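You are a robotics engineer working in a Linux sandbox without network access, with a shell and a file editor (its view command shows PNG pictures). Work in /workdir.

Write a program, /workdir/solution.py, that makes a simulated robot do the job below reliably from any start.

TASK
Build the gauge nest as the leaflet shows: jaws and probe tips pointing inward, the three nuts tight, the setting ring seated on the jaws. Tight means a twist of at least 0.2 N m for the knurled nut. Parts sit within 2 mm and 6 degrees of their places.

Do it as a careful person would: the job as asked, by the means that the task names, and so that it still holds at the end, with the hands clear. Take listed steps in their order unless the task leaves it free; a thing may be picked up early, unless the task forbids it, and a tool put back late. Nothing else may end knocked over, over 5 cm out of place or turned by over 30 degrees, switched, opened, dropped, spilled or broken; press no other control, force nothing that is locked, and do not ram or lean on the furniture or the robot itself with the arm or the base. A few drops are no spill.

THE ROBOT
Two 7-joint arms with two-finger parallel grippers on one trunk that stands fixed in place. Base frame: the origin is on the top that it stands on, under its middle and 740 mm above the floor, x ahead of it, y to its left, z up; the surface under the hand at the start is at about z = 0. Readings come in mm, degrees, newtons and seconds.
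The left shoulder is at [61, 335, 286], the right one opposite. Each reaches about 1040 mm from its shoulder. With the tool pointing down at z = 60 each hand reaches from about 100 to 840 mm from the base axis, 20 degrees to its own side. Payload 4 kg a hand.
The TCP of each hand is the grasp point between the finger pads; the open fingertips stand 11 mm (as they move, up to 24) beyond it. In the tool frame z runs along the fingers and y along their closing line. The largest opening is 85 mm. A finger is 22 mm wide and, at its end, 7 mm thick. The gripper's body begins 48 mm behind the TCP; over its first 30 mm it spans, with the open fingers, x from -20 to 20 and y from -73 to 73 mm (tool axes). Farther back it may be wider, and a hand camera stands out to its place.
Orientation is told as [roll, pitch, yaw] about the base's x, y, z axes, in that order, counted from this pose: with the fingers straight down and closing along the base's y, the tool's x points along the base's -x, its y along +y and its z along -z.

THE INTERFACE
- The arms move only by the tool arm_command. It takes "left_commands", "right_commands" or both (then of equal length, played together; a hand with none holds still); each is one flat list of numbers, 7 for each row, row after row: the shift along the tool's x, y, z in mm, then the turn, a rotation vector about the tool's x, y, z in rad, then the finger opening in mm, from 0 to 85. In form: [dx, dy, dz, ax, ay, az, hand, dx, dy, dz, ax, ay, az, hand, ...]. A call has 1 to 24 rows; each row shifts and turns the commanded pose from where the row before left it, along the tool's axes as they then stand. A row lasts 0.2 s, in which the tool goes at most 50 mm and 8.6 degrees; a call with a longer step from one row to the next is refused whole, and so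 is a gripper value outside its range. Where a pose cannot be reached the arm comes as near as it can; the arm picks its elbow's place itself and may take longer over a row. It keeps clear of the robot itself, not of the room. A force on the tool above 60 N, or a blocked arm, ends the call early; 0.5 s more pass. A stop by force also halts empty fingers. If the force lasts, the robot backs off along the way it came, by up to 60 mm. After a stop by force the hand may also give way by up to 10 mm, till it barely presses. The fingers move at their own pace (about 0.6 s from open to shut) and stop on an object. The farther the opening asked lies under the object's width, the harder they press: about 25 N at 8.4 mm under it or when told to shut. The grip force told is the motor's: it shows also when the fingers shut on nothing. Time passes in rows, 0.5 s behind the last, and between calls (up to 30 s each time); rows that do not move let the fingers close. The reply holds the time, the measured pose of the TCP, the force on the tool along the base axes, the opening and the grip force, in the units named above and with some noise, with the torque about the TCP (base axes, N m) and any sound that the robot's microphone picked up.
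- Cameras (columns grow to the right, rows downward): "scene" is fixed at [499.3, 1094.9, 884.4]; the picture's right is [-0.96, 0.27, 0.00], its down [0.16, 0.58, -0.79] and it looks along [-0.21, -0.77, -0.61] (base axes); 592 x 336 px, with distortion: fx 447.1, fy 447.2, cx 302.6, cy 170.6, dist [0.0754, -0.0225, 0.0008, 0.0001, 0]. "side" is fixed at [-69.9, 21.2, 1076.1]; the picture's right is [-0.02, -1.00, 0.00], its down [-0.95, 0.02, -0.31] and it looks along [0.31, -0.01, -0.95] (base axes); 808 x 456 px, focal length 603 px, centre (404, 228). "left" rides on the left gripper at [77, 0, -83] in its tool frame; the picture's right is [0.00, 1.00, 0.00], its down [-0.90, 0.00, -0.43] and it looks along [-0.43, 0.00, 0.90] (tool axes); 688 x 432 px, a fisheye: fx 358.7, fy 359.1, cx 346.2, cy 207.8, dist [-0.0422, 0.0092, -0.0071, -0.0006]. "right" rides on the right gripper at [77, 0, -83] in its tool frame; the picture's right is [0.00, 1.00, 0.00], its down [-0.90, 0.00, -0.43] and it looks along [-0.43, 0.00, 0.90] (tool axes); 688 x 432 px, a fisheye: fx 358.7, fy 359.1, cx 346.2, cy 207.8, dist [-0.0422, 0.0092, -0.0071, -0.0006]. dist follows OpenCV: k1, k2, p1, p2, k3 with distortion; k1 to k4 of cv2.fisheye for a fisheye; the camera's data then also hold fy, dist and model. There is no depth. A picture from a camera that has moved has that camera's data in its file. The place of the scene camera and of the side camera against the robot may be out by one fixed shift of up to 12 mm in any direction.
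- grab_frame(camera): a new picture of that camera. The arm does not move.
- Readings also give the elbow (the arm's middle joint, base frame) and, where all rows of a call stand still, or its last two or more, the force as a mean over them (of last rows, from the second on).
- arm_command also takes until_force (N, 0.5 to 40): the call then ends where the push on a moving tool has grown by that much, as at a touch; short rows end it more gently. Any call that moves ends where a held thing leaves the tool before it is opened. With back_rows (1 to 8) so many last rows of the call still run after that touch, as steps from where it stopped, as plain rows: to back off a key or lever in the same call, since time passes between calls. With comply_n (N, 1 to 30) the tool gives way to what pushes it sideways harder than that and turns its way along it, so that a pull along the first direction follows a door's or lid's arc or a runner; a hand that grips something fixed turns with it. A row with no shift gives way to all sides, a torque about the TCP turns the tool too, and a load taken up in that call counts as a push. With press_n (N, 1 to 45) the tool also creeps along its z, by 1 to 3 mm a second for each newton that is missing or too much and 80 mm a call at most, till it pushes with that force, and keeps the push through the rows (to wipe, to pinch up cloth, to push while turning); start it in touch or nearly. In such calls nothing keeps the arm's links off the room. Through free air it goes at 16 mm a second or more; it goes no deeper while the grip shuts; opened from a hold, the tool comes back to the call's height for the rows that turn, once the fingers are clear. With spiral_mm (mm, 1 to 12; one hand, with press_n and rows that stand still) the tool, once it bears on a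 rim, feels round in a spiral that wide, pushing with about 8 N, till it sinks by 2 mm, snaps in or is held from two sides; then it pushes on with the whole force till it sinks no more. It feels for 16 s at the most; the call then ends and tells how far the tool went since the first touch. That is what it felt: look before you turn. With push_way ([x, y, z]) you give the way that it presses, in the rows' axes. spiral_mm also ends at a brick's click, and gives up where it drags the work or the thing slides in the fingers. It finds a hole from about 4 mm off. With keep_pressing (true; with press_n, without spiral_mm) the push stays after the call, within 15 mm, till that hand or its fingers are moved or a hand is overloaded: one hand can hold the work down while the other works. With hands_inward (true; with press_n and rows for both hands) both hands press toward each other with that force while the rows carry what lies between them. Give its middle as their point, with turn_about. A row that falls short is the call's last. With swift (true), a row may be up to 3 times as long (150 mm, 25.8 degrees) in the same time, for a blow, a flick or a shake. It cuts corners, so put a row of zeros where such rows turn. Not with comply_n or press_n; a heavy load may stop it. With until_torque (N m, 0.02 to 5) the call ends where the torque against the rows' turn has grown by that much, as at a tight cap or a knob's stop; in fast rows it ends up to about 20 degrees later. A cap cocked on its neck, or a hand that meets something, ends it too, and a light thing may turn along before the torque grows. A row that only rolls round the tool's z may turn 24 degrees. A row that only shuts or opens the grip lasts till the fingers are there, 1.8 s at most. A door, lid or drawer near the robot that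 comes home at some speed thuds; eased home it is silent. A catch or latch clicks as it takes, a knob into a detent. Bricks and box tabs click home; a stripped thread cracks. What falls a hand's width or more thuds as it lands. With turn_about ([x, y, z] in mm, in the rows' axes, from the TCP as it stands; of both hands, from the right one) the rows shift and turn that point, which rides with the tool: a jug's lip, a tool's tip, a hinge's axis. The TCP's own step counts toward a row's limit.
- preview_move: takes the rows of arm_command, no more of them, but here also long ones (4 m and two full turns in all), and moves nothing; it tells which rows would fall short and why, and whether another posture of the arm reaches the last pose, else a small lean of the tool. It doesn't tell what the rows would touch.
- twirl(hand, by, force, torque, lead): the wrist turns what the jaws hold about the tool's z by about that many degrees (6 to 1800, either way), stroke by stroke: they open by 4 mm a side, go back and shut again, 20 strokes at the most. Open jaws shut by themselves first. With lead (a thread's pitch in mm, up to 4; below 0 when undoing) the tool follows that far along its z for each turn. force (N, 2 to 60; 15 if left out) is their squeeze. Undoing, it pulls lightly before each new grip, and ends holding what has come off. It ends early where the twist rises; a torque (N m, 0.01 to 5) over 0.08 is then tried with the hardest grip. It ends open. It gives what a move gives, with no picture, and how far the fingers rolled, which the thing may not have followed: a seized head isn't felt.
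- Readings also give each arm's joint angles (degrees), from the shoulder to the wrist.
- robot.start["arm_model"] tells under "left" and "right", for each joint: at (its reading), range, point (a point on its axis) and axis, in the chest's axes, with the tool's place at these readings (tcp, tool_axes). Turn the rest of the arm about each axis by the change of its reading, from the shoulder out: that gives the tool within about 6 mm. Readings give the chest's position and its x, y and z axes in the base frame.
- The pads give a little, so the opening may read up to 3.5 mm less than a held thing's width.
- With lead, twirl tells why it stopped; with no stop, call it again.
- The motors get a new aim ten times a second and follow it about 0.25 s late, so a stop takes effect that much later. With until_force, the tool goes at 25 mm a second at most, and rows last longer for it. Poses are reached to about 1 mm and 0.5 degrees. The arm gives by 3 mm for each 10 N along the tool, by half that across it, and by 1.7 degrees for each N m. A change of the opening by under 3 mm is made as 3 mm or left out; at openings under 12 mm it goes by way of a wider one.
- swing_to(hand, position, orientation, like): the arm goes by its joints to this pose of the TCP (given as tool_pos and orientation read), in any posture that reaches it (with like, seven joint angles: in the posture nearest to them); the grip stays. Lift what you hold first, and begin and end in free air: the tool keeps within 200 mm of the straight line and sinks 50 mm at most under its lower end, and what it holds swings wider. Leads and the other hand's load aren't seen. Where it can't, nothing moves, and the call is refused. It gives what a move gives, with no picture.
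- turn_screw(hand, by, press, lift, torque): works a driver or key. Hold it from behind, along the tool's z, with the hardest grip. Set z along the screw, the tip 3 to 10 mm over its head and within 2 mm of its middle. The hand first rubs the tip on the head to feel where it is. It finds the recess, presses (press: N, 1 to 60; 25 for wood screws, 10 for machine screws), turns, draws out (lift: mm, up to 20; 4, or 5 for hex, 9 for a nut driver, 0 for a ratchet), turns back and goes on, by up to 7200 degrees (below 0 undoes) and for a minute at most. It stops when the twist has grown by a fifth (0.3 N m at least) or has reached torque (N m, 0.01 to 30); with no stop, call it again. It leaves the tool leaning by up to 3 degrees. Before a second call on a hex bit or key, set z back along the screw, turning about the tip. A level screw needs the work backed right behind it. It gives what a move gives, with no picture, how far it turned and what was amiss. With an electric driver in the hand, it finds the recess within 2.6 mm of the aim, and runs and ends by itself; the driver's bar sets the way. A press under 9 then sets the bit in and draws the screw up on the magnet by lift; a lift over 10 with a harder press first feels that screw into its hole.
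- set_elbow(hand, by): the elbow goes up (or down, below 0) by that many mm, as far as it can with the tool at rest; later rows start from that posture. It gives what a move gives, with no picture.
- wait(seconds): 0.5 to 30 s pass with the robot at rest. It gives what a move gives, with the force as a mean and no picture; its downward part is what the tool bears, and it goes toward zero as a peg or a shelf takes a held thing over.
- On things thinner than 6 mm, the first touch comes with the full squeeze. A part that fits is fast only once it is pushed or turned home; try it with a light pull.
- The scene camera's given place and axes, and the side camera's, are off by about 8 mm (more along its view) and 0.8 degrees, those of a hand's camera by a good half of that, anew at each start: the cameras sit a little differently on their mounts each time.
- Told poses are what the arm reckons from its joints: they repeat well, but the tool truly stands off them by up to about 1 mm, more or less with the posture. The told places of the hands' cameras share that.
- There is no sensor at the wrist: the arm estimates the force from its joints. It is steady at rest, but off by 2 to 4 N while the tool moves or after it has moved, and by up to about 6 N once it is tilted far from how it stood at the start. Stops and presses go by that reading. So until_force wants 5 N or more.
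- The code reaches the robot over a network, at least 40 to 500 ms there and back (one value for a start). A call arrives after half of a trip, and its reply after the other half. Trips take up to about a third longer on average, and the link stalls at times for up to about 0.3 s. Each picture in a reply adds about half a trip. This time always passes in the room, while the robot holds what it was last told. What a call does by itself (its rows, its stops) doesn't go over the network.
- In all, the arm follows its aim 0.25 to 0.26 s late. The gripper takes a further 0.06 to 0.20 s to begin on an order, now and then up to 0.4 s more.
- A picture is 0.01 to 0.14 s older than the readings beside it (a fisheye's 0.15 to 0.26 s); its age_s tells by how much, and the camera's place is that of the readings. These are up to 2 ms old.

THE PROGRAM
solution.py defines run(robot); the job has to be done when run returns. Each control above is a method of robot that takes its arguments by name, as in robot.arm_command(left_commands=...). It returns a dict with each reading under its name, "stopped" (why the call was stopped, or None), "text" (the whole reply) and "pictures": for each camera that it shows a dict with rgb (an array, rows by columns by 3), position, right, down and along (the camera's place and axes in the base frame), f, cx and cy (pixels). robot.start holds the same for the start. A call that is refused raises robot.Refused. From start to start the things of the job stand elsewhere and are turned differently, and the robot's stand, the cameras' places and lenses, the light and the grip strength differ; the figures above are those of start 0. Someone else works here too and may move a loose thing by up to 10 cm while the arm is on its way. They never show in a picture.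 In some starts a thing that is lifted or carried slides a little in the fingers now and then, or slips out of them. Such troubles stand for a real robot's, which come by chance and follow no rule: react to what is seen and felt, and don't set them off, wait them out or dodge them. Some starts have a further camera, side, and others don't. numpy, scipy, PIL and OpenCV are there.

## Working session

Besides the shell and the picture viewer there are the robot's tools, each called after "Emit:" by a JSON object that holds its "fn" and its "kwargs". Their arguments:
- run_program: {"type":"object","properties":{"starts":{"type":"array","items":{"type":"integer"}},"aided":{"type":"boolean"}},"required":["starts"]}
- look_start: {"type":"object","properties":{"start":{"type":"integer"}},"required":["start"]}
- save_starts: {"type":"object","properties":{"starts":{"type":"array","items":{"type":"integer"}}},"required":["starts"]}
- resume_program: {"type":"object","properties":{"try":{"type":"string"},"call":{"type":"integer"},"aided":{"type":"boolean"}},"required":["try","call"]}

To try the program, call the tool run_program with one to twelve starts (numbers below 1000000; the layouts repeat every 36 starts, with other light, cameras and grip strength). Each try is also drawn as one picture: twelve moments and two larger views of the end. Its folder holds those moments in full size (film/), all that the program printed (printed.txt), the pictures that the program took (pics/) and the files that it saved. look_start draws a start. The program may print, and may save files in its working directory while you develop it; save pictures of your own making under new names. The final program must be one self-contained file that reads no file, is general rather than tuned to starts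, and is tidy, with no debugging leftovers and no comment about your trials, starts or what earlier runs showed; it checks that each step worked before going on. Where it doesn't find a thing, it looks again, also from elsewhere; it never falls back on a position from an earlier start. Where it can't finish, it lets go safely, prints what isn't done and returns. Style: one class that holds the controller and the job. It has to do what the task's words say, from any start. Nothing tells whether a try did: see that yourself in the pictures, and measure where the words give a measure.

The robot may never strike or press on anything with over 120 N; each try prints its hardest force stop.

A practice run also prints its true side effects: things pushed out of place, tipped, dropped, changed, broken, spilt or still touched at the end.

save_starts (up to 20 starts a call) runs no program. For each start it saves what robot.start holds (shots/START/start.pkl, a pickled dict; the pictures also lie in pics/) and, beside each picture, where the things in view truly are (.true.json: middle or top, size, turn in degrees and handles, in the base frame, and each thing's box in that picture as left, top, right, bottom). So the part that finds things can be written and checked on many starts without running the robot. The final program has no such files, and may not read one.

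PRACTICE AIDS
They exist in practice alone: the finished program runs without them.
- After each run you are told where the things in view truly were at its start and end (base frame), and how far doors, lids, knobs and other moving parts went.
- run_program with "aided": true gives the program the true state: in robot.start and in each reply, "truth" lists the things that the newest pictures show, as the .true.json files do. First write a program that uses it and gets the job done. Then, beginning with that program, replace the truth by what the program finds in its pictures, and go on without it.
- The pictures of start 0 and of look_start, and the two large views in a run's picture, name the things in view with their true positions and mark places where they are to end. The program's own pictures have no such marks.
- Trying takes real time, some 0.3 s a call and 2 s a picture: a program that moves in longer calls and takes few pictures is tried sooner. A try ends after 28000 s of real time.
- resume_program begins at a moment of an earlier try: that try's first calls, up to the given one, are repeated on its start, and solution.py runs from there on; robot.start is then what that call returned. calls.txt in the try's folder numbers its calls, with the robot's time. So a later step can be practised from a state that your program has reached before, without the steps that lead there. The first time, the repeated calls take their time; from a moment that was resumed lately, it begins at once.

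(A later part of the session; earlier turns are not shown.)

View /workdir/runs/047_start112/film.png

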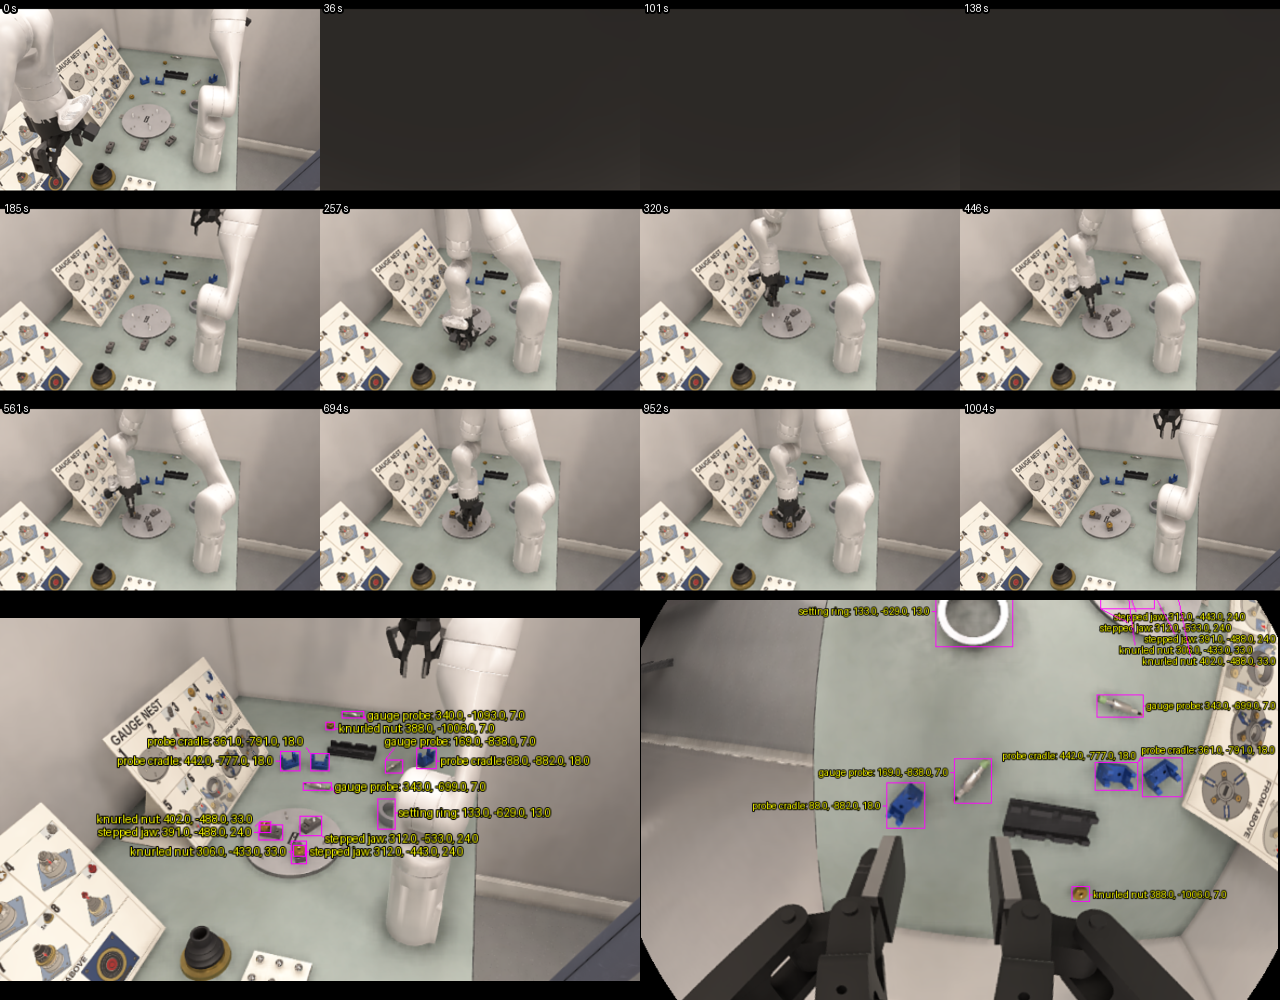

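```bash
cd /workdir && sed -n 1660,2114p solution.py
```

```text
                wanted = kind in self.missing() and seat in self.free_seats(kind)
                if wanted and (self.seat_score(part, views) or 0) > 0.58:
                    part.seat = seat
                    self.parts.append(part)

    def review(self):
        """Checks the fitted parts from two sides, unless a nut holds them; one that has moved counts as lost there."""
        views, clamped = [], [part.seat for part in self.parts if part.tight]
        fitted = [part for part in self.parts if part.seat is not None]
        for part in fitted:
            part.pose = self.plate @ seats_of(part.kind)[part.seat]
        for _ in range(2):
            views += map(self.aligned, filter(None, [self.inspect(self.plate[:3, 3], 290, views)]))
        for part in fitted:
            fast = part.kind in ('jaw', 'nut') and part.seat in clamped
            if views and not fast and not self.sits(part, views):
                self.give_up_on(part, f'a {part.kind} has left its seat')
        self.reviewed = True

    def give_up_on(self, part, reason):
        self.forget(part)
        self.lost_at = foot_of(part.pose)
        raise Setback(reason)

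    # ---- planning grasps

    def misses_on(self, part):
        """The tool poses of the tries that failed on a part where it lies now."""
        middle = middle_of(part.kind, part.pose)
        return [tool for place, tool in self.misses if np.linalg.norm(place - middle) < 15]

    def note_miss(self, part, tool):
        self.misses.append((middle_of(part.kind, part.pose), tool))

    def repeats(self, part, tool):
        return sum(distance(tool, miss) < 12 and angle_between(tool, miss) < 35 for miss in self.misses_on(part))

    def pick_plan(self, hand, part, grasp):
        goal = grasp.pose @ grasp.hold
        found = self.posture(hand, hover_over(goal), goal)
        if found is None:
            return None
        neighbours = [solid for other in self.parts if other is not part and 12 < distance(other.pose, part.pose) < 80
                      for solid in moved_solids(other.pose, SHAPES[other.kind].solids)]
        eye = (hover_over(goal) @ self.mount[hand])[:3, 3]
        unseen = hidden(corners_of(part.kind, part.pose), eye, neighbours).mean()
        return Record(hand=hand, part=part, grasp=grasp, joints=found.joints,
                      cost=found.cost + grasp.cost + 200 * unseen + 150 * self.repeats(part, goal))

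    def seat_plan(self, hand, kind, hold, seats):
        """The handiest way for a hand to bring a part in this hold to one of the seats, or None."""
        plans = []
        for seat, yaw in itertools.product(seats, FITS[kind].turns):
            place = seats_of(kind)[seat] @ turn(Z, yaw)
            goal = self.plate @ place @ hold
            strokes = [goal @ turn(Z, 0.65 * way * STROKE) for way in (-1, 1) if kind == 'nut']
            if found := self.posture(hand, shift(z=HOVER) @ goal, goal, *strokes):
                plans.append(Record(hand=hand, seat=seat, place=place, joints=found.joints, cost=found.cost))
        return cheapest(plans)

    def fitting_plan(self, parts):
        """The handiest way to pick up one of the parts and fit it in the same grasp, or None."""
        choices = [(part, fitting_grasps(part.kind, part.pose, self.relief_without(part))) for part in parts]
        plans, seatings = [], {}
        for hand in (self.hand, OTHER[self.hand]):
            for part, grasp in ((part, grasp) for part, grasps in choices for grasp in grasps):
                if (hand, grasp.rank) not in seatings:
                    seatings[hand, grasp.rank] = self.seat_plan(hand, part.kind, grasp.hold, self.free_seats(part.kind))
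                if seatings[hand, grasp.rank] and (plan := self.pick_plan(hand, part, grasp)):
                    plan.seating = seatings[hand, grasp.rank]
                    plan.cost += plan.seating.cost + 60 * (hand != self.hand)
                    plans.append(plan)
            if plans and cheapest(plans).cost < 120:
                break
        return cheapest(plans)

    def moving_plan(self, parts):
        """The handiest way to pick up one of the parts and set it down where it is better placed, or None."""
        plans = []
        for part in parts:
            grasps = moving_grasps(part.kind, part.pose, self.relief_without(part))
            for hand in HANDS:
                alike = collections.defaultdict(list)
                for grasp in grasps:
                    found = alike[grasp.rank, turns_from_upright(grasp.rest)]
                    if len(found) < 5 and sum(map(bool, alike.values())) < 8:
                        found += filter(None, [self.pick_plan(hand, part, grasp)])
                plans += map(cheapest, filter(None, alike.values()))
        best, least = None, np.inf
        for plan in sorted(plans, key=lambda plan: plan.cost)[:16]:
            cost = plan.cost + 40 * (plan.hand != self.hand)
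            if cost < least and (place := self.staging(plan.hand, plan.part, plan.grasp)):
                turning = turns_from_upright(plan.grasp.rest) < turns_from_upright(plan.part.pose)
                cost += 0 if place.handy else 150 if turning else np.inf
                best, least = (plan, cost) if cost < least else (best, least)
        return best

    def free_places(self, hand, part, grasp):
        """Places on the bench where a hand can set a part down in this grasp, near and easy ones first."""
        relief, points = self.relief_without(part)[::10, ::10], MAP_POINTS[::10, ::10]
        free = (relief[..., 15] == 0) & (off_trunk(points + 100 * Z) > 110) & (points[..., 0] > 90)
        free &= np.linalg.norm(points - foot_of(part.pose), axis=-1) > 30
        spots, walled = points[free], np.clip(relief[free][:, -1] - 40.0, 0, 150)
        reach = {h: np.linalg.norm(spots[:, :2] - self.arms[h].shoulder[:2], axis=1) for h in HANDS}
        awkward = {h: 4 * np.maximum(np.abs(reach[h] - 500) - 150, 0) for h in HANDS}
        fitters = [h for h in HANDS if any(self.seat_plan(h, part.kind, way.hold, self.free_seats(part.kind))
                                           for way in FITS[part.kind].holds[:2])]
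        costs = (np.linalg.norm(spots - part.pose[:3, 3], axis=1) + np.linalg.norm(spots - self.plate[:3, 3], axis=1)
                 + 4 * walled + awkward[hand] + np.min([awkward[h] + 150 * (h != hand) for h in fitters or HANDS], 0))
        while costs.min(initial=np.inf) < 2000:
            spot, places = spots[costs.argmin()], []
            costs[np.linalg.norm(spots - spot, axis=1) < 60] = np.inf
            for yaw in range(0, 360, 30):
                pose = shift(*spot) @ turn(Z, yaw) @ grasp.rest
                goal = shift(z=grasp.drop) @ pose @ grasp.hold
                if found := self.posture(hand, shift(z=HOVER) @ goal, goal):
                    places.append(Record(pose=pose, goal=goal, joints=found.joints, cost=found.cost))
            yield from sorted(places, key=lambda place: place.cost)[:2]

    def is_handy(self, part, was):
        """Whether a part, once moved from where it was, could be fitted, or else be turned toward upright."""
        kind, turns, relief, tried = part.kind, turns_from_upright(part.pose), self.relief_without(was), set()
        grasps = moving_grasps(kind, part.pose, relief) if turns else fitting_grasps(kind, part.pose, relief)
        for grasp, hand in itertools.product(grasps, HANDS):
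            if turns_from_upright(grasp.rest) < max(turns, 1) and (hand, grasp.rank) not in tried:
                if self.pick_plan(hand, part, grasp):
                    tried.add((hand, grasp.rank))
                    if (any(self.free_places(hand, was, grasp)) if turns
                            else self.seat_plan(hand, kind, grasp.hold, self.free_seats(kind))):
                        return True
        return False

    def staging(self, hand, part, grasp):
        """A free place for a part in this grasp, if possible a handy one; or None."""
        first = None
        for place in itertools.islice(self.free_places(hand, part, grasp), 24):
            place.handy = self.is_handy(new_part(part.kind, place.pose), part)
            if (place.handy or first is None) and (not self.held or self.route(place.joints)):
                if place.handy:
                    return place
                first = place
        return first

    def drag_plan(self, part):
        """A way to press on top of a part that cannot be grasped and draw it into the open, or None."""
        relief, plans = self.relief_without(part), []
        ways = drag_ways(part.kind, part.pose, relief)
        for way, touch in itertools.product(ways, touches(part.kind, part.pose, relief)):
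            end = shift(*way.line) @ touch.tool
            for hand in HANDS:
                if found := self.posture(hand, shift(z=HOVER) @ touch.tool, touch.tool, end, margin=5):
                    plans.append(Record(hand=hand, part=part, start=touch.tool, end=end, joints=found.joints,
                                        cost=found.cost + way.cost + touch.cost + 150 * self.repeats(part, touch.tool)))
        return cheapest(plans)

    # ---- handling parts

    def drag(self, plan):
        """Draws a part along under the shut fingers; it is looked for anew afterwards."""
        self.use(plan.hand)
        self.note_miss(plan.part, plan.start)
        self.grip(0)
        self.travel(plan.joints, shift(z=HOVER) @ plan.start)
        self.move(shift(z=15) @ plan.start)
        self.move(shift(z=-8) @ plan.start, step=4, until_force=6)
        here, line = self.aim[self.hand], (plan.end - plan.start)[:3, 3]
        self.move(shift(*line) @ here, step=5, press_n=8, push_way=(-here[2, :3]).tolist())
        self.aim[self.hand] = self.tool(self.hand)
        self.lift(HOVER)
        self.grip(40)
        self.bare |= shade_of(plan.part)
        self.forget(plan.part)
        self.lost_at, self.reviewed = (plan.part.pose[:3, 3] + line / 2) * [1, 1, 0], False

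    def pick(self, plan):
        """Looks at the part from close by, grips it and lifts it."""
        part, grasp, kind = plan.part, plan.grasp, plan.part.kind
        self.use(plan.hand)
        self.note_miss(part, grasp.pose @ grasp.hold)
        self.grip(grasp.opening)
        self.travel(plan.joints, hover_over(grasp.pose @ grasp.hold))
        view, doubted = self.look(), part.score < SURE
        part.pose = grasp.pose
        self.refine(part, view)
        if part.score < (0.7 if doubted else DOUBTFUL):
            self.forget(part)
            self.phantoms.append(part)
            self.lost_at = self.lost_at if doubted else foot_of(part.pose)
            self.take_stock(view, [kind])
            raise Setback(f'a {kind} is no longer where it was seen')
        goal = part.pose @ grasp.hold
        if (distance(part.pose, grasp.pose) > 8 or angle_between(part.pose, grasp.pose) > 10
                or finger_costs(self.relief_without(part), goal[None], grasp.width)[1][0] == np.inf):
            raise Setback(f'a {kind} lies otherwise than it seemed from afar')
        self.move(hover_over(goal, 0.6))
        if self.move(goal, step=5, until_force=8) or distance(goal, self.tool(self.hand)) > 3:
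            raise Setback(f'the fingers did not get down around a {kind}')
        self.grip(grasp.width - SQUEEZE)
        if abs(self.width(self.hand) - grasp.width) > 3.5:
            self.grip(grasp.opening)
            raise Setback(f'the fingers did not close on a {kind}')
        self.misses.pop()
        self.bare |= shade_of(part)
        self.forget(part)
        self.held = Record(**vars(grasp), kind=kind, part=part)
        self.update_relief()
        self.lift(HOVER)

    def release(self, pose, seat=None):
        held, self.held = self.held, None
        part = new_part(held.kind, pose)
        part.seat = seat
        self.parts.append(part)
        self.grip(held.width + 14)
        self.lift(HOVER)
        self.update_relief()
        return part

    def put_aside(self):
        """Sets the held part down on the bench."""
        place = self.staging(self.hand, self.held.part, self.held)
        if place is None:
            raise Setback(f'no free place for a {self.held.kind}')
        self.travel(place.joints, shift(z=HOVER) @ place.goal)
        self.move(shift(z=20) @ place.goal)
        self.move(place.goal, step=4, until_force=8)
        self.release(place.pose)

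    def measure_hold(self, view):
        """Finds how the part sits in the fingers now; one that has slid far has to be taken anew.

        One picture tells little of its distance, so a small slide is put at the likeliest place on the line of sight.
        """
        held, shape, fair = self.held, SHAPES[self.held.kind], KINDS[self.held.kind].fair
        planned = inverse(FITS[held.kind].holds[held.rank].hold)
        best, middle = Record(support=0.0), middle_of(held.kind, planned)
        for pitch, along, down in itertools.product((0, -9, 9, -20, 20), (0, -4, 4), (0, 4, 8, 12, -4)):
            def placed(x):
                slide = nudge([along + x[0], x[1], down + x[2], 0, pitch + x[3], x[4]])
                return shift(*middle) @ slide @ shift(*-middle) @ planned
            x, support = fit_edges(lambda x: [(view, shape, view.tool @ placed(x))],
                                   (2, 0.5, 1.5, 2, 1), (7, 4, 3, 2, 2))
            if support > best.support + 0.03:
                best = Record(support=support, pose=placed(x))
            if best.support > 0.92 * fair:
                break
        if best.support < 0.6 * fair:
            raise Setback(f'a {held.kind} has slid out of its place in the fingers')
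        slide = middle_of(held.kind, best.pose) - middle
        if np.linalg.norm(slide) > 4.5 or angle_between(best.pose, planned) > 6:
            held.hold = inverse(best.pose)
            raise Setback(f'a {held.kind} has slid too far in the fingers')
        sight = unit(middle + slide - self.mount[self.hand][:3, 3])
        weighted = sight / np.square([0.8, 0.8, 1.2 + 0.4 * np.linalg.norm(slide)])
        held.hold = inverse(shift(*-sight * (weighted @ slide) / (weighted @ sight)) @ best.pose)

    def lower(self, goal):
        """Lets the held part down until it bears, feeling for the way in if it stands high; whether it is home."""
        def height():
            return self.tool(self.hand)[2, 3] - goal[2, 3]
        self.move(shift(z=-5) @ goal, step=4, until_force=8)
        for _ in range(2):
            if height() > FITS[self.held.kind].high:
                self.send([STILL] * 3, press_n=10, spiral_mm=2.5)
                self.aim[self.hand] = self.tool(self.hand)
        return -3 < height() <= FITS[self.held.kind].high

    def fit(self, seating):
        """Carries the held part to its seat, sets it in and checks it."""
        kind, place = self.held.kind, seating.place
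        stand = NUT_START if kind == 'nut' else 0.0
        self.travel(seating.joints, shift(z=HOVER) @ self.plate @ place @ self.held.hold)
        for _ in range(3):
            self.move(shift(z=FITS[kind].free + 14) @ self.plate @ place @ self.held.hold)
            view = self.look()
            self.measure_hold(view)
            view.screens += moved_solids(view.tool @ inverse(self.held.hold), SHAPES[kind].solids)
            seat = self.sight_plate(view) @ place
            self.move(shift(z=FITS[kind].free + 3) @ seat @ self.held.hold)
            if self.lower(shift(z=stand) @ seat @ self.held.hold):
                break
            self.lift(FITS[kind].free + 5)
        else:
            raise Setback(f'a {kind} does not go onto its seat')
        if kind == 'nut':
            self.move(shift(z=stand - 1.5) @ seat @ turn(Z, -12) @ self.held.hold)
        part = self.release(shift(z=stand) @ seat, seating.seat)
        self.reviewed &= kind != 'ring'
        if not self.sits(part, [self.look()]):
            self.give_up_on(part, f'a {kind} is not on its seat')

    def run_down(self, seat, hold, strokes):
        """Quick strokes on a nut, in a grip so light that it slips when the nut has come down."""
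        forward = [np.radians([0, 0, 0, 0, 0, STROKE / 7])] * 7
        steps = [STILL, *forward, STILL, *np.negative(forward)]
        openings = [NUT_WIDTH - 6] * 8 + [self.opening[self.hand]] * 8
        self.move(seat @ turn(Z, STROKE / 2) @ hold)
        for _ in range(strokes):
            if self.send(steps, openings, turn_about=inverse(hold)[:3, 3].tolist()):
                raise Setback('the fingers were stopped while turning a nut')

    def nip_up(self, seat, hold):
        """Slow strokes on a nut in a firm grip, with the twist read at each step there and back; whether it is tight.

        Each stroke draws it a little tighter, so the weaker the grip is, the more of them it gets.
        """
        def twists(angles):
            readings = []
            for angle in angles:
                self.move(seat @ turn(Z, angle) @ hold)
                readings.append(self.reading[self.hand + '_wrist_torque'][2])
            return readings
        idle, gripped, squeeze, peak, opening = [], [], 0.0, 0.0, self.opening[self.hand]
        for count in range(1, 51):
            idle += twists(range(-12, 21, 8))
            self.grip(NUT_WIDTH - SQUEEZE - 2)
            if abs(self.width(self.hand) - NUT_WIDTH) > 3.5:
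                self.grip(opening)
                return False
            gripped.append(twists(range(16, -21, -4)))
            squeeze = max(squeeze, self.reading[self.hand + '_gripper_force'])
            self.grip(opening)
            if count >= 2 and np.mean(gripped) - np.mean(idle) < 0.05:
                return False
            if count >= 4:
                twist = np.mean(gripped[-4:], 0) - np.mean(idle[-20:])
                peak = max(peak, np.convolve(twist, np.ones(3) / 3, 'valid').max())
            if peak > TIGHT and count >= min(3 * (FIRM - squeeze), 36):
                return True
        return False

    def tighten(self, nut):
        """Runs a nut down and draws it tight; the pads take it off their middle, to have room beside the jaw's wall."""
        hold, hands = FITS['nut'].holds[0].hold, (self.hand, OTHER[self.hand])
        plan = next(filter(None, (self.seat_plan(hand, 'nut', hold, [nut.seat]) for hand in hands)), None)
        if plan is None:
            raise Setback('no room to turn a nut')
        self.use(plan.hand)
        self.grip(NUT_WIDTH + 8)
        self.travel(plan.joints, shift(z=HOVER) @ self.plate @ plan.place @ hold)
        seat = self.sight_plate(self.look()) @ plan.place
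        hold = shift(*plan.place[:3, :3].T @ unit(foot_of(plan.place)) * 6 + 1.5 * Z) @ hold
        self.move(shift(z=20) @ seat @ hold)
        if self.move(seat @ hold, step=5, until_force=8):
            raise Setback('the fingers did not get down around a nut')
        for strokes in (42, 3, 3, 5, 8):
            self.run_down(seat, hold, strokes)
            if self.nip_up(seat, hold):
                nut.pose, nut.tight = seat, True
                break
        self.lift(HOVER)
        if not self.sits(nut, [self.look()]) and not nut.tight:
            self.give_up_on(nut, 'a nut has left its stud')
        if not nut.tight:
            raise Setback('a nut does not draw tight')

    # ---- the job

    def get_bearings(self):
        """Raises both hands, then finds the plate and the parts."""
        for self.hand in HANDS:
            self.lift(max(330 - self.aim[self.hand][2, 3], 0))
        for hand in HANDS[::-1]:
            if not self.calibrated or self.missing(SURE):
                self.use(hand)
                self.survey()
        if not self.calibrated:
            self.seen[:] = False
            raise Setback('the nest plate was not found')
        self.parked[self.hand] = next(iter(self.parking(self.hand)), self.joints(self.hand))

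    def advance(self, kind):
        """Fits a part of the kind that is due, or brings a part nearer to that; what lies on the plate goes first."""
        strays = [part for part in self.loose() if len(self.misses_on(part)) < 8
                  and off_plate(self.plate, corners_of(part.kind, part.pose)).min() < -6]
        parts = strays or self.loose(kind)
        plan = self.fitting_plan(parts) if len(strays) < 2 and parts[0].kind == kind else None
        if plan is None or plan.cost > 300:
            plan = self.moving_plan(parts) or plan
        if plan is None or len(self.misses_on(plan.part)) >= 4:
            stuck = [part for part in parts
                     if len(self.misses_on(part)) >= 2 and part.score >= 0.7 and len(part.views) > 1]
            if drag := cheapest(filter(None, map(self.drag_plan, stuck))):
                return self.drag(drag)
        if plan:
            self.pick(plan)
            return self.fit(plan.seating) if hasattr(plan, 'seating') else self.put_aside()
        for part in parts:
            if view := self.examine(foot_of(part.pose), 260, part.views):
                self.refine(part, view)
            self.note_miss(part, part.pose)
            if part.score < DOUBTFUL:
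                self.give_up_on(part, f'a {part.kind} is no longer where it was seen')
        raise Setback(f'no way to grasp a {parts[0].kind}')

    def next_step(self):
        """Does what is due next; False when the nest is complete and checked."""
        slack = [part for part in self.parts if part.kind == 'nut' and part.seat is not None and not part.tight]
        due = [kind for kind in KINDS if self.free_seats(kind)]
        if self.aim[self.hand][2, 3] < 90:
            self.grip(self.opening[self.hand])
            self.lift(105 - self.aim[self.hand][2, 3])
        if self.held:
            self.put_aside()
        elif not self.calibrated:
            self.get_bearings()
        elif self.missing():
            self.search()
        elif slack:
            self.tighten(slack[0])
        elif not self.reviewed and any(part.seat is not None for part in self.parts):
            self.review()
        elif due:
            self.reviewed = True
            self.advance(due[0])
        else:
            return False
        return True

    def not_done(self):
        todo = [f'{len(self.free_seats(kind))} x fit a {kind}' for kind in KINDS if self.free_seats(kind)]
        slack = KINDS['nut'].count - sum(part.tight for part in self.parts)
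        return todo + [f'{slack} x tighten a nut'] * bool(slack)

    def stand_clear(self):
        """Lets go of what is still held, on whatever lies under it, and takes the hand away."""
        try:
            if self.held:
                self.move(shift(z=-self.aim[self.hand][2, 3]) @ self.aim[self.hand], step=5, until_force=8)
                self.release(self.tool(self.hand) @ inverse(self.held.hold))
            self.lift(max(150 - self.aim[self.hand][2, 3], 0))
            self.park(self.hand)
        except (Setback, self.robot.Refused) as setback:
            print('While standing clear:', setback)

    def build(self):
        """Works on until the nest is complete, or until many steps in a row have brought it no further."""
        best = 0
        while self.patience > 0:
            try:
                if not self.next_step():
                    break
            except (Setback, self.robot.Refused) as setback:
                print('Setback:', setback)
            done = sum((part.seat is not None) + part.tight for part in self.parts)
            self.patience -= 1
            if done > best:
                best, self.patience = done, PATIENCE
                self.refused, self.spared = {hand: [] for hand in HANDS}, set()
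        self.stand_clear()
        print('Not done: ' + '; '.join(self.not_done()) if self.not_done() else 'The gauge nest is built.')


def run(robot):
    NestBuilder(robot).build()
```

```bash
cd /workdir && ls dev runs/047_start112 && ls runs/047_start112/pics | wc -l && grep -n "swing_to\|grab" runs/047_start112/calls.txt | cut -c1-220 | head -70; tail -12 runs/047_start112/calls.txt | cut -c1-250
```

```text
dev:
all.py
all.sh
base.py
build.py
cam.py
check.py
crop.py
ed.py
env.py
ev.sh
evalp.py
exp.txt
h1.py
h2.py
h3.py
h4.py
h5.py
h6.py
h7.py
layouts.json
lg.sh
lib0.py
mfit.py
mode.txt
mont.py
nipsum.py
pairs.py
plan.py
q.py
resume.txt
shapes_p.py
showp.py
summ.py
t1.py
t10.py
t11.py
t12.py
t2.py
t3.py
t4.py
t5.py
t6.py
t7.py
t8.py
t9.py
turn.py
turn.sh
why.py
x1.pkl
x_cam.pkl
x_tool.pkl

runs/047_start112:
calls.txt
film
film.png
pics
printed.txt
solution.py
84
3:3 18.8 s swing_to
4:4 21.5 s swing_to
5:5 26.1 s swing_to
7:7 27.4 s grab_frame
8:8 31.4 s swing_to
10:10 32.8 s grab_frame
11:11 35.1 s swing_to
13:13 36.4 s grab_frame
14:14 43.8 s swing_to
16:16 45.2 s grab_frame
17:17 51.9 s swing_to
19:19 53.3 s grab_frame
20:20 74.5 s swing_to
22:22 75.9 s grab_frame
23:23 81.7 s swing_to
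25:25 83.1 s grab_frame
26:26 90.5 s swing_to
27:27 101.0 s swing_to
29:29 102.4 s grab_frame
30:30 105.4 s swing_to
31:31 109.4 s swing_to
33:33 110.7 s grab_frame
34:34 115.2 s swing_to
36:36 116.5 s grab_frame
37:37 124.9 s swing_to
38:38 137.9 s swing_to
39:39 144.6 s swing_to
40:40 147.4 s swing_to
42:42 148.8 s grab_frame
43:43 159.2 s swing_to
45:45 160.5 s grab_frame
46:46 164.1 s swing_to
47:47 167.0 s swing_to
49:49 168.3 s grab_frame
50:50 175.2 s swing_to
52:52 176.4 s grab_frame
53:53 185.1 s swing_to
55:55 186.5 s grab_frame
56:56 191.8 s swing_to
58:58 193.2 s grab_frame
59:59 196.1 s swing_to
60:60 199.2 s swing_to
62:62 200.5 s grab_frame
63:63 204.8 s swing_to
64:64 207.5 s swing_to
66:66 208.8 s grab_frame
67:67 213.5 s swing_to
68:68 216.9 s swing_to
70:70 224.2 s swing_to
72:72 225.5 s grab_frame
77:77 235.5 s swing_to
80:80 238.2 s grab_frame
86:86 246.3 s grab_frame
88:88 250.2 s swing_to
90:90 251.5 s grab_frame
95:95 267.6 s swing_to
98:98 270.2 s grab_frame
104:104 278.5 s grab_frame
106:106 283.3 s swing_to
108:108 284.7 s grab_frame
113:113 294.6 s swing_to
119:119 307.4 s swing_to
121:121 308.7 s grab_frame
126:126 320.0 s swing_to
129:129 322.6 s grab_frame
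135:135 330.6 s grab_frame
137:137 335.6 s swing_to
139:139 337.0 s grab_frame
144:144 347.1 s swing_to
147:147 349.9 s grab_frame
404 949.0 s arm_command
405 950.1 s arm_command
406 951.2 s arm_command
407 952.2 s arm_command
408 953.2 s arm_command
409 954.2 s arm_command
410 955.9 s arm_command
411 957.5 s arm_command
412 958.5 s arm_command
413 958.9 s grab_frame
414 973.0 s swing_to
415 1004.1 s arm_command
```

```bash
cd /workdir && cat src/e_room.py && sed -n 1,150p src/f_find.py | head -150; cat dev/build.py
```

```text
# ---------------------------------------------------------------- the bench, as a map of heights

CELL, MAP_CORNER, MAP_SIZE = 2.0, np.array([-120.0, -1400.0]), (480, 1200)
SPREADS = np.array([0, 1, 2, 3, 4, 5, 6, 8, 10, 12, 14, 17, 20, 23, 26, 30, 34, 38, 43, 50])
MAP_POINTS = np.dstack([np.indices(MAP_SIZE).transpose(1, 2, 0) * CELL + MAP_CORNER, np.zeros(MAP_SIZE)])


def cells_of(points):
    cells = np.clip(np.round((points[..., :2] - MAP_CORNER) / CELL).astype(int), 0, np.array(MAP_SIZE) - 1)
    return cells[..., 0], cells[..., 1]


def fill(chart, corners, value):
    outline = cv2.convexHull(np.round(16 * (corners[:, 1::-1] - MAP_CORNER[::-1]) / CELL).astype(np.int32))
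    cv2.fillConvexPoly(chart, outline, value, shift=4)


def heights_of(things):
    """The map of heights for pairs of a shape and its pose."""
    heights = np.zeros(MAP_SIZE, np.int16)
    solids = [carry(pose, corners) for shape, pose in things for corners in shape.corners]
    for corners in sorted(solids, key=lambda corners: corners[:, 2].max()):
        fill(heights, corners, int(np.ceil(corners[:, 2].max())))
    return heights


def square(side):
    return np.ones((int(side / CELL) | 1,) * 2, np.uint8)


def bench_extent(bare, shoulders):
    """The least and greatest x and y to which the bench is known to reach; walls may stand right behind."""
    solid = cv2.morphologyEx(bare.astype(np.uint8), cv2.MORPH_OPEN, square(30))
    known = np.vstack([MAP_POINTS[solid > 0], shoulders - 110, shoulders + 110, (640, 0, 0)])
    return known[:, :2].min(0), known[:, :2].max(0)


def unknown_heights(clear, extent):
    """Safe heights for all that is not known to be clear: small things are low, large ones lean back."""
    x, y, taken = MAP_POINTS[..., 0], MAP_POINTS[..., 1], (~clear).astype(np.uint8)
    taken = cv2.morphologyEx(taken, cv2.MORPH_OPEN, square(8))
    low = np.minimum(24 + 1.5 * CELL * cv2.distanceTransform(taken, cv2.DIST_L2, 3), 75)
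    whole = taken | (cv2.morphologyEx(clear.astype(np.uint8), cv2.MORPH_OPEN, square(20)) == 0)
    large = cv2.morphologyEx(whole, cv2.MORPH_OPEN, square(130))
    for _ in range(5):
        large = cv2.dilate(large, square(20)) & whole
    foot = cv2.erode(np.maximum.accumulate(np.where(large, 130, np.maximum(x, 130)), axis=0), np.ones((1, 21)))
    heights = np.where(large & (x > 130), np.minimum(8 + 2.1 * (x - foot), 280), taken * low)
    return np.where((y < extent[0][1]) | (y > extent[1][1]) | (x > extent[1][0]), 2000, heights).astype(np.int16)


def relief_of(heights):
    """For each cell, the greatest height within each of the SPREADS."""
    kernels = [cv2.getStructuringElement(kind, (3, 3)) for kind in (cv2.MORPH_CROSS, cv2.MORPH_RECT)]
    layers = []
    for spread in range(SPREADS[-1] + 1):
        if spread in SPREADS:
            layers.append(heights)
        heights = cv2.dilate(heights, kernels[spread % 2])
    return cv2.merge(layers)


def off_relief(relief, points):
    """Distance of points from all that stands on the bench, and from the bench itself."""
    aside = np.r_[0, SPREADS[:relief.shape[-1]] + 0.5] * CELL
    above = np.maximum(points[..., 2:] - relief[cells_of(points)], 0)
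    return np.minimum(np.hypot(aside[:-1], above).min(-1), aside[-1])


# ---------------------------------------------------------------- colours

def chroma_of(view):
    """For each pixel: how green and how blue it is, whatever its brightness."""
    light = np.log(cv2.GaussianBlur(view.image, (0, 0), 0.8) + 4)
    return light @ np.array([[-0.7, 1.0, -0.3], [-1.0, 0.0, 1.0]], np.float32).T


def bench_tint(view):
    """The bench's chroma in this camera: that of the greenest large surface in a wide view."""
    chroma = chroma_of(view)[(view.light > 25) & ~view.clipped]
    counts, greens, blues = np.histogram2d(*chroma.T, bins=120, range=((-0.3, 0.3), (-0.8, 0.8)))
    counts = cv2.GaussianBlur(counts, (0, 0), 1.5)
    peaks = np.argwhere((counts == cv2.dilate(counts, np.ones((7, 7)))) & (counts > 0.08 * counts.max()))
    green, blue = peaks[peaks[:, 0].argmax()]
    return np.array([greens[green:green + 2].mean(), blues[blue:blue + 2].mean()], np.float32)


def colours_of(view, tint):
    """For each pixel, from 0 to 1: how much it looks like the bench and like each of the parts' colours."""
    green, blue = cv2.split(chroma_of(view) - tint)
    bench = ramp(green, -0.055, -0.03) * ramp(green, 0.09, 0.06) * ramp(np.abs(blue), 0.16, 0.1)
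    return {'bench': bench * ramp(view.light, 8, 16) * ~view.clipped,
            'brass': ramp(blue, -0.35, -0.7) * ramp(green, -0.6, -0.4) * ramp(green, 0.3, 0.15),
            'blue': ramp(blue, 0.25, 0.6),
            'green': ramp(green, 0.08, 0.2) * ramp(blue, 0.15, 0.0) * ramp(blue, -0.65, -0.45),
            'grey': ramp(green, -0.03, -0.055) * ramp(np.abs(blue + 0.04), 0.3, 0.2)}


def open_pixels(view):
    """Which pixels the gripper and the robot's own body leave free."""
    height, width = view.clipped.shape
    px = np.dstack(np.meshgrid(np.arange(1.5, width, 4), np.arange(1.5, height, 4)))
    points = on_level(view, px, 0.0).reshape(-1, 3)
    free = in_picture(view, px, 1) & ~hidden(points, view.pose[:3, 3], view.screens).reshape(px.shape[:2])
    return cv2.resize(free.astype(np.float32), (width, height), interpolation=cv2.INTER_LINEAR)


def seen_on_map(view):
    """Which cells of the map the view shows well, and which it shows to be bare bench."""
    px, rays = project(view, MAP_POINTS), view.pose[:3, 3] - MAP_POINTS
    ranges = np.linalg.norm(rays, axis=-1)
    shown = in_picture(view, px) & (sample(view.free, px) > 0.9) & (rays[..., 2] > 0.55 * ranges)
    bench = cv2.morphologyEx(view.colours['bench'], cv2.MORPH_OPEN, np.ones((5, 5)))
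    return shown & (ranges < 580) & (rays[..., 2] > 0.68 * ranges), shown & (sample(bench, px) > 0.5)


def round_kernel(inner, outer, cell):
    reach = int(outer / cell)
    radius = cell * np.hypot(*np.mgrid[-reach:reach + 1, -reach:reach + 1])
    inside = (radius >= inner) & (radius <= outer)
    return (inside / inside.sum()).astype(np.float32)


def find_plate(views, seen, bare):
    """The place of the large disc with bare bench around it whose rim a view bears out, or None."""
    disc = cv2.filter2D((seen & ~bare).astype(np.float32), -1, round_kernel(0, PLATE_RADIUS - 6, CELL))
    rim = cv2.filter2D(bare.astype(np.float32), -1, round_kernel(PLATE_RADIUS + 4, PLATE_RADIUS + 30, CELL))
    for middle in MAP_POINTS[(disc + rim == cv2.dilate(disc + rim, square(100))) & (disc > 0.8) & (rim > 0.5)]:
        for view in views:
            x, support = fit_edges(lambda x: [(view, PLATE_RIM, shift(*middle + x))],
                                   (10, 10, 10), (20, 12, 8, 5, 3, 2))
            if support > 0.6 and seen_edges(view, PLATE_RIM, shift(*middle + x)).share > 0.6:
                return shift(*(middle + x)[:2])
    return None


# ---------------------------------------------------------------- finding parts

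# For each kind: its colour, the place on it that this colour marks, the radii between which the colour
# shows and those between which it does not, its axis if it is round, and the ways it can lie.
KINDS = {
    'jaw': Record(count=3, fair=0.75, colour='grey', mark=(0, 0, 9), inner=(0, 11), outer=(33, 43), axis=None,
                  rests=[np.eye(4), turn(X, 90), turn(X, -90), turn(Y, -18) @ turn(X, 180), turn(Y, 90), turn(Y, -90)]),
    'nut': Record(count=3, fair=0.78, colour='brass', mark=(0, 0, 7), inner=(0, 11), outer=(21, 29), axis=Z,
                  rests=[np.eye(4), turn(Y, 180), turn(Y, 90)]),
    'cradle': Record(count=3, fair=0.72, colour='blue', mark=(0, 0, 14), inner=(0, 14), outer=(42, 52), axis=None,
                     rests=[np.eye(4), turn(X, 90), turn(X, 180), turn(Y, 90)]),
    'probe': Record(count=3, fair=0.42, colour='green', mark=(-31, 0, 0), inner=(0, 4), outer=(11, 16), axis=X,
                    rests=[np.eye(4)]),
    'ring': Record(count=1, fair=0.55, colour='grey', mark=(0, 0, 13), inner=(31, 41), outer=(54, 64), axis=Z,
                   rests=[np.eye(4)])}


SURE, DOUBTFUL = 0.8, 0.6          # scores


def new_part(kind, pose, score=1.0, views=()):
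    """A part: where it is, how well and in which views it was seen, its seat, and whether it is tight there."""
    return Record(kind=kind, pose=pose, score=score, views=list(views), seat=None, tight=False)


def corners_of(kind, pose):
    return carry(pose, np.vstack(SHAPES[kind].corners))


def lowest(kind, pose):
    return corners_of(kind, pose)[:, 2].min()


def grounded(kind, rest):
    return shift(z=-lowest(kind, rest)) @ rest


def middle_of(kind, pose):
    corners = np.vstack(SHAPES[kind].corners)
    return carry(pose, (corners.min(0) + corners.max(0)) / 2)


def off_plate(plate, points):
    """Distance from the plate's rim; below zero on the plate."""
    return np.linalg.norm(points[..., :2] - plate[:2, 3], axis=-1) - PLATE_RADIUS


def levelled(kind, pose):
    """The same place of a round part that lies on its side, told with its y level."""
    axis = KINDS[kind].axis
    if axis is None or abs(pose[2, :3] @ axis) > 0.8:
        return pose
    return min((pose @ turn(axis, roll) for roll in range(360)), key=lambda p: 9 * abs(p[2, 1]) - p[2, 2])


def shade_of(part):
    """The cells that a part covers, or hides in its last view."""
    corners, shade = corners_of(part.kind, part.pose), np.zeros(MAP_SIZE, np.uint8)
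    if part.views:
        eye = part.views[-1].pose[:3, 3]
        corners = np.vstack([corners, eye + (corners - eye) * eye[2] / (eye[2] - corners[:, 2:])])
    fill(shade, corners, 1)
    return cv2.dilate(shade, square(14)) > 0


def marks_in(view, kind, plate, region):
    """Pixels where a patch of this kind's colour and size stands out, the clearest first."""
    near = np.abs(MAP_POINTS[..., :2] - view.pose[:2, 3]).max(-1) < 1.3 * view.pose[2, 3]
    window = np.ix_(near.any(1), near.any(0))
    points, traits = MAP_POINTS[window], KINDS[kind]
    px = project(view, points)
    shown = in_picture(view, px) * sample(view.free, px)
    colour = sample(view.colours[traits.colour], px)
    if traits.colour == 'grey':
        light = np.clip(40 * np.log(sample(view.light, px) + 4), 0, 255).astype(np.uint8)
        unlike = ramp(np.abs(light - cv2.medianBlur(light, 35).astype(np.float32)), 4, 14)
        colour *= np.where(off_plate(plate, on_level(view, px, PLATE_TOP)) < 2, unlike, 1)

    def mean_between(radii):
        kernel = round_kernel(*radii, CELL)
        return cv2.filter2D(colour * shown, -1, kernel) / np.maximum(cv2.filter2D(shown, -1, kernel), 0.6)
    contrast = cv2.GaussianBlur(mean_between(traits.inner) - mean_between(traits.outer), (0, 0), 1.0)
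    peaks = (contrast == cv2.dilate(contrast, square(30))) & (contrast > 0.3) & (shown > 0.9) & region[window]
import sys,glob
src=''.join(open(f).read() for f in sorted(glob.glob('/workdir/src/*.py')))
for extra in sys.argv[1:]: src+='\n\n'+open('/workdir/dev/'+extra+'.py').read()
compile(src,'solution.py','exec')
open('/workdir/solution.py','w').write(src)
print(len(src.splitlines()),'lines')
```

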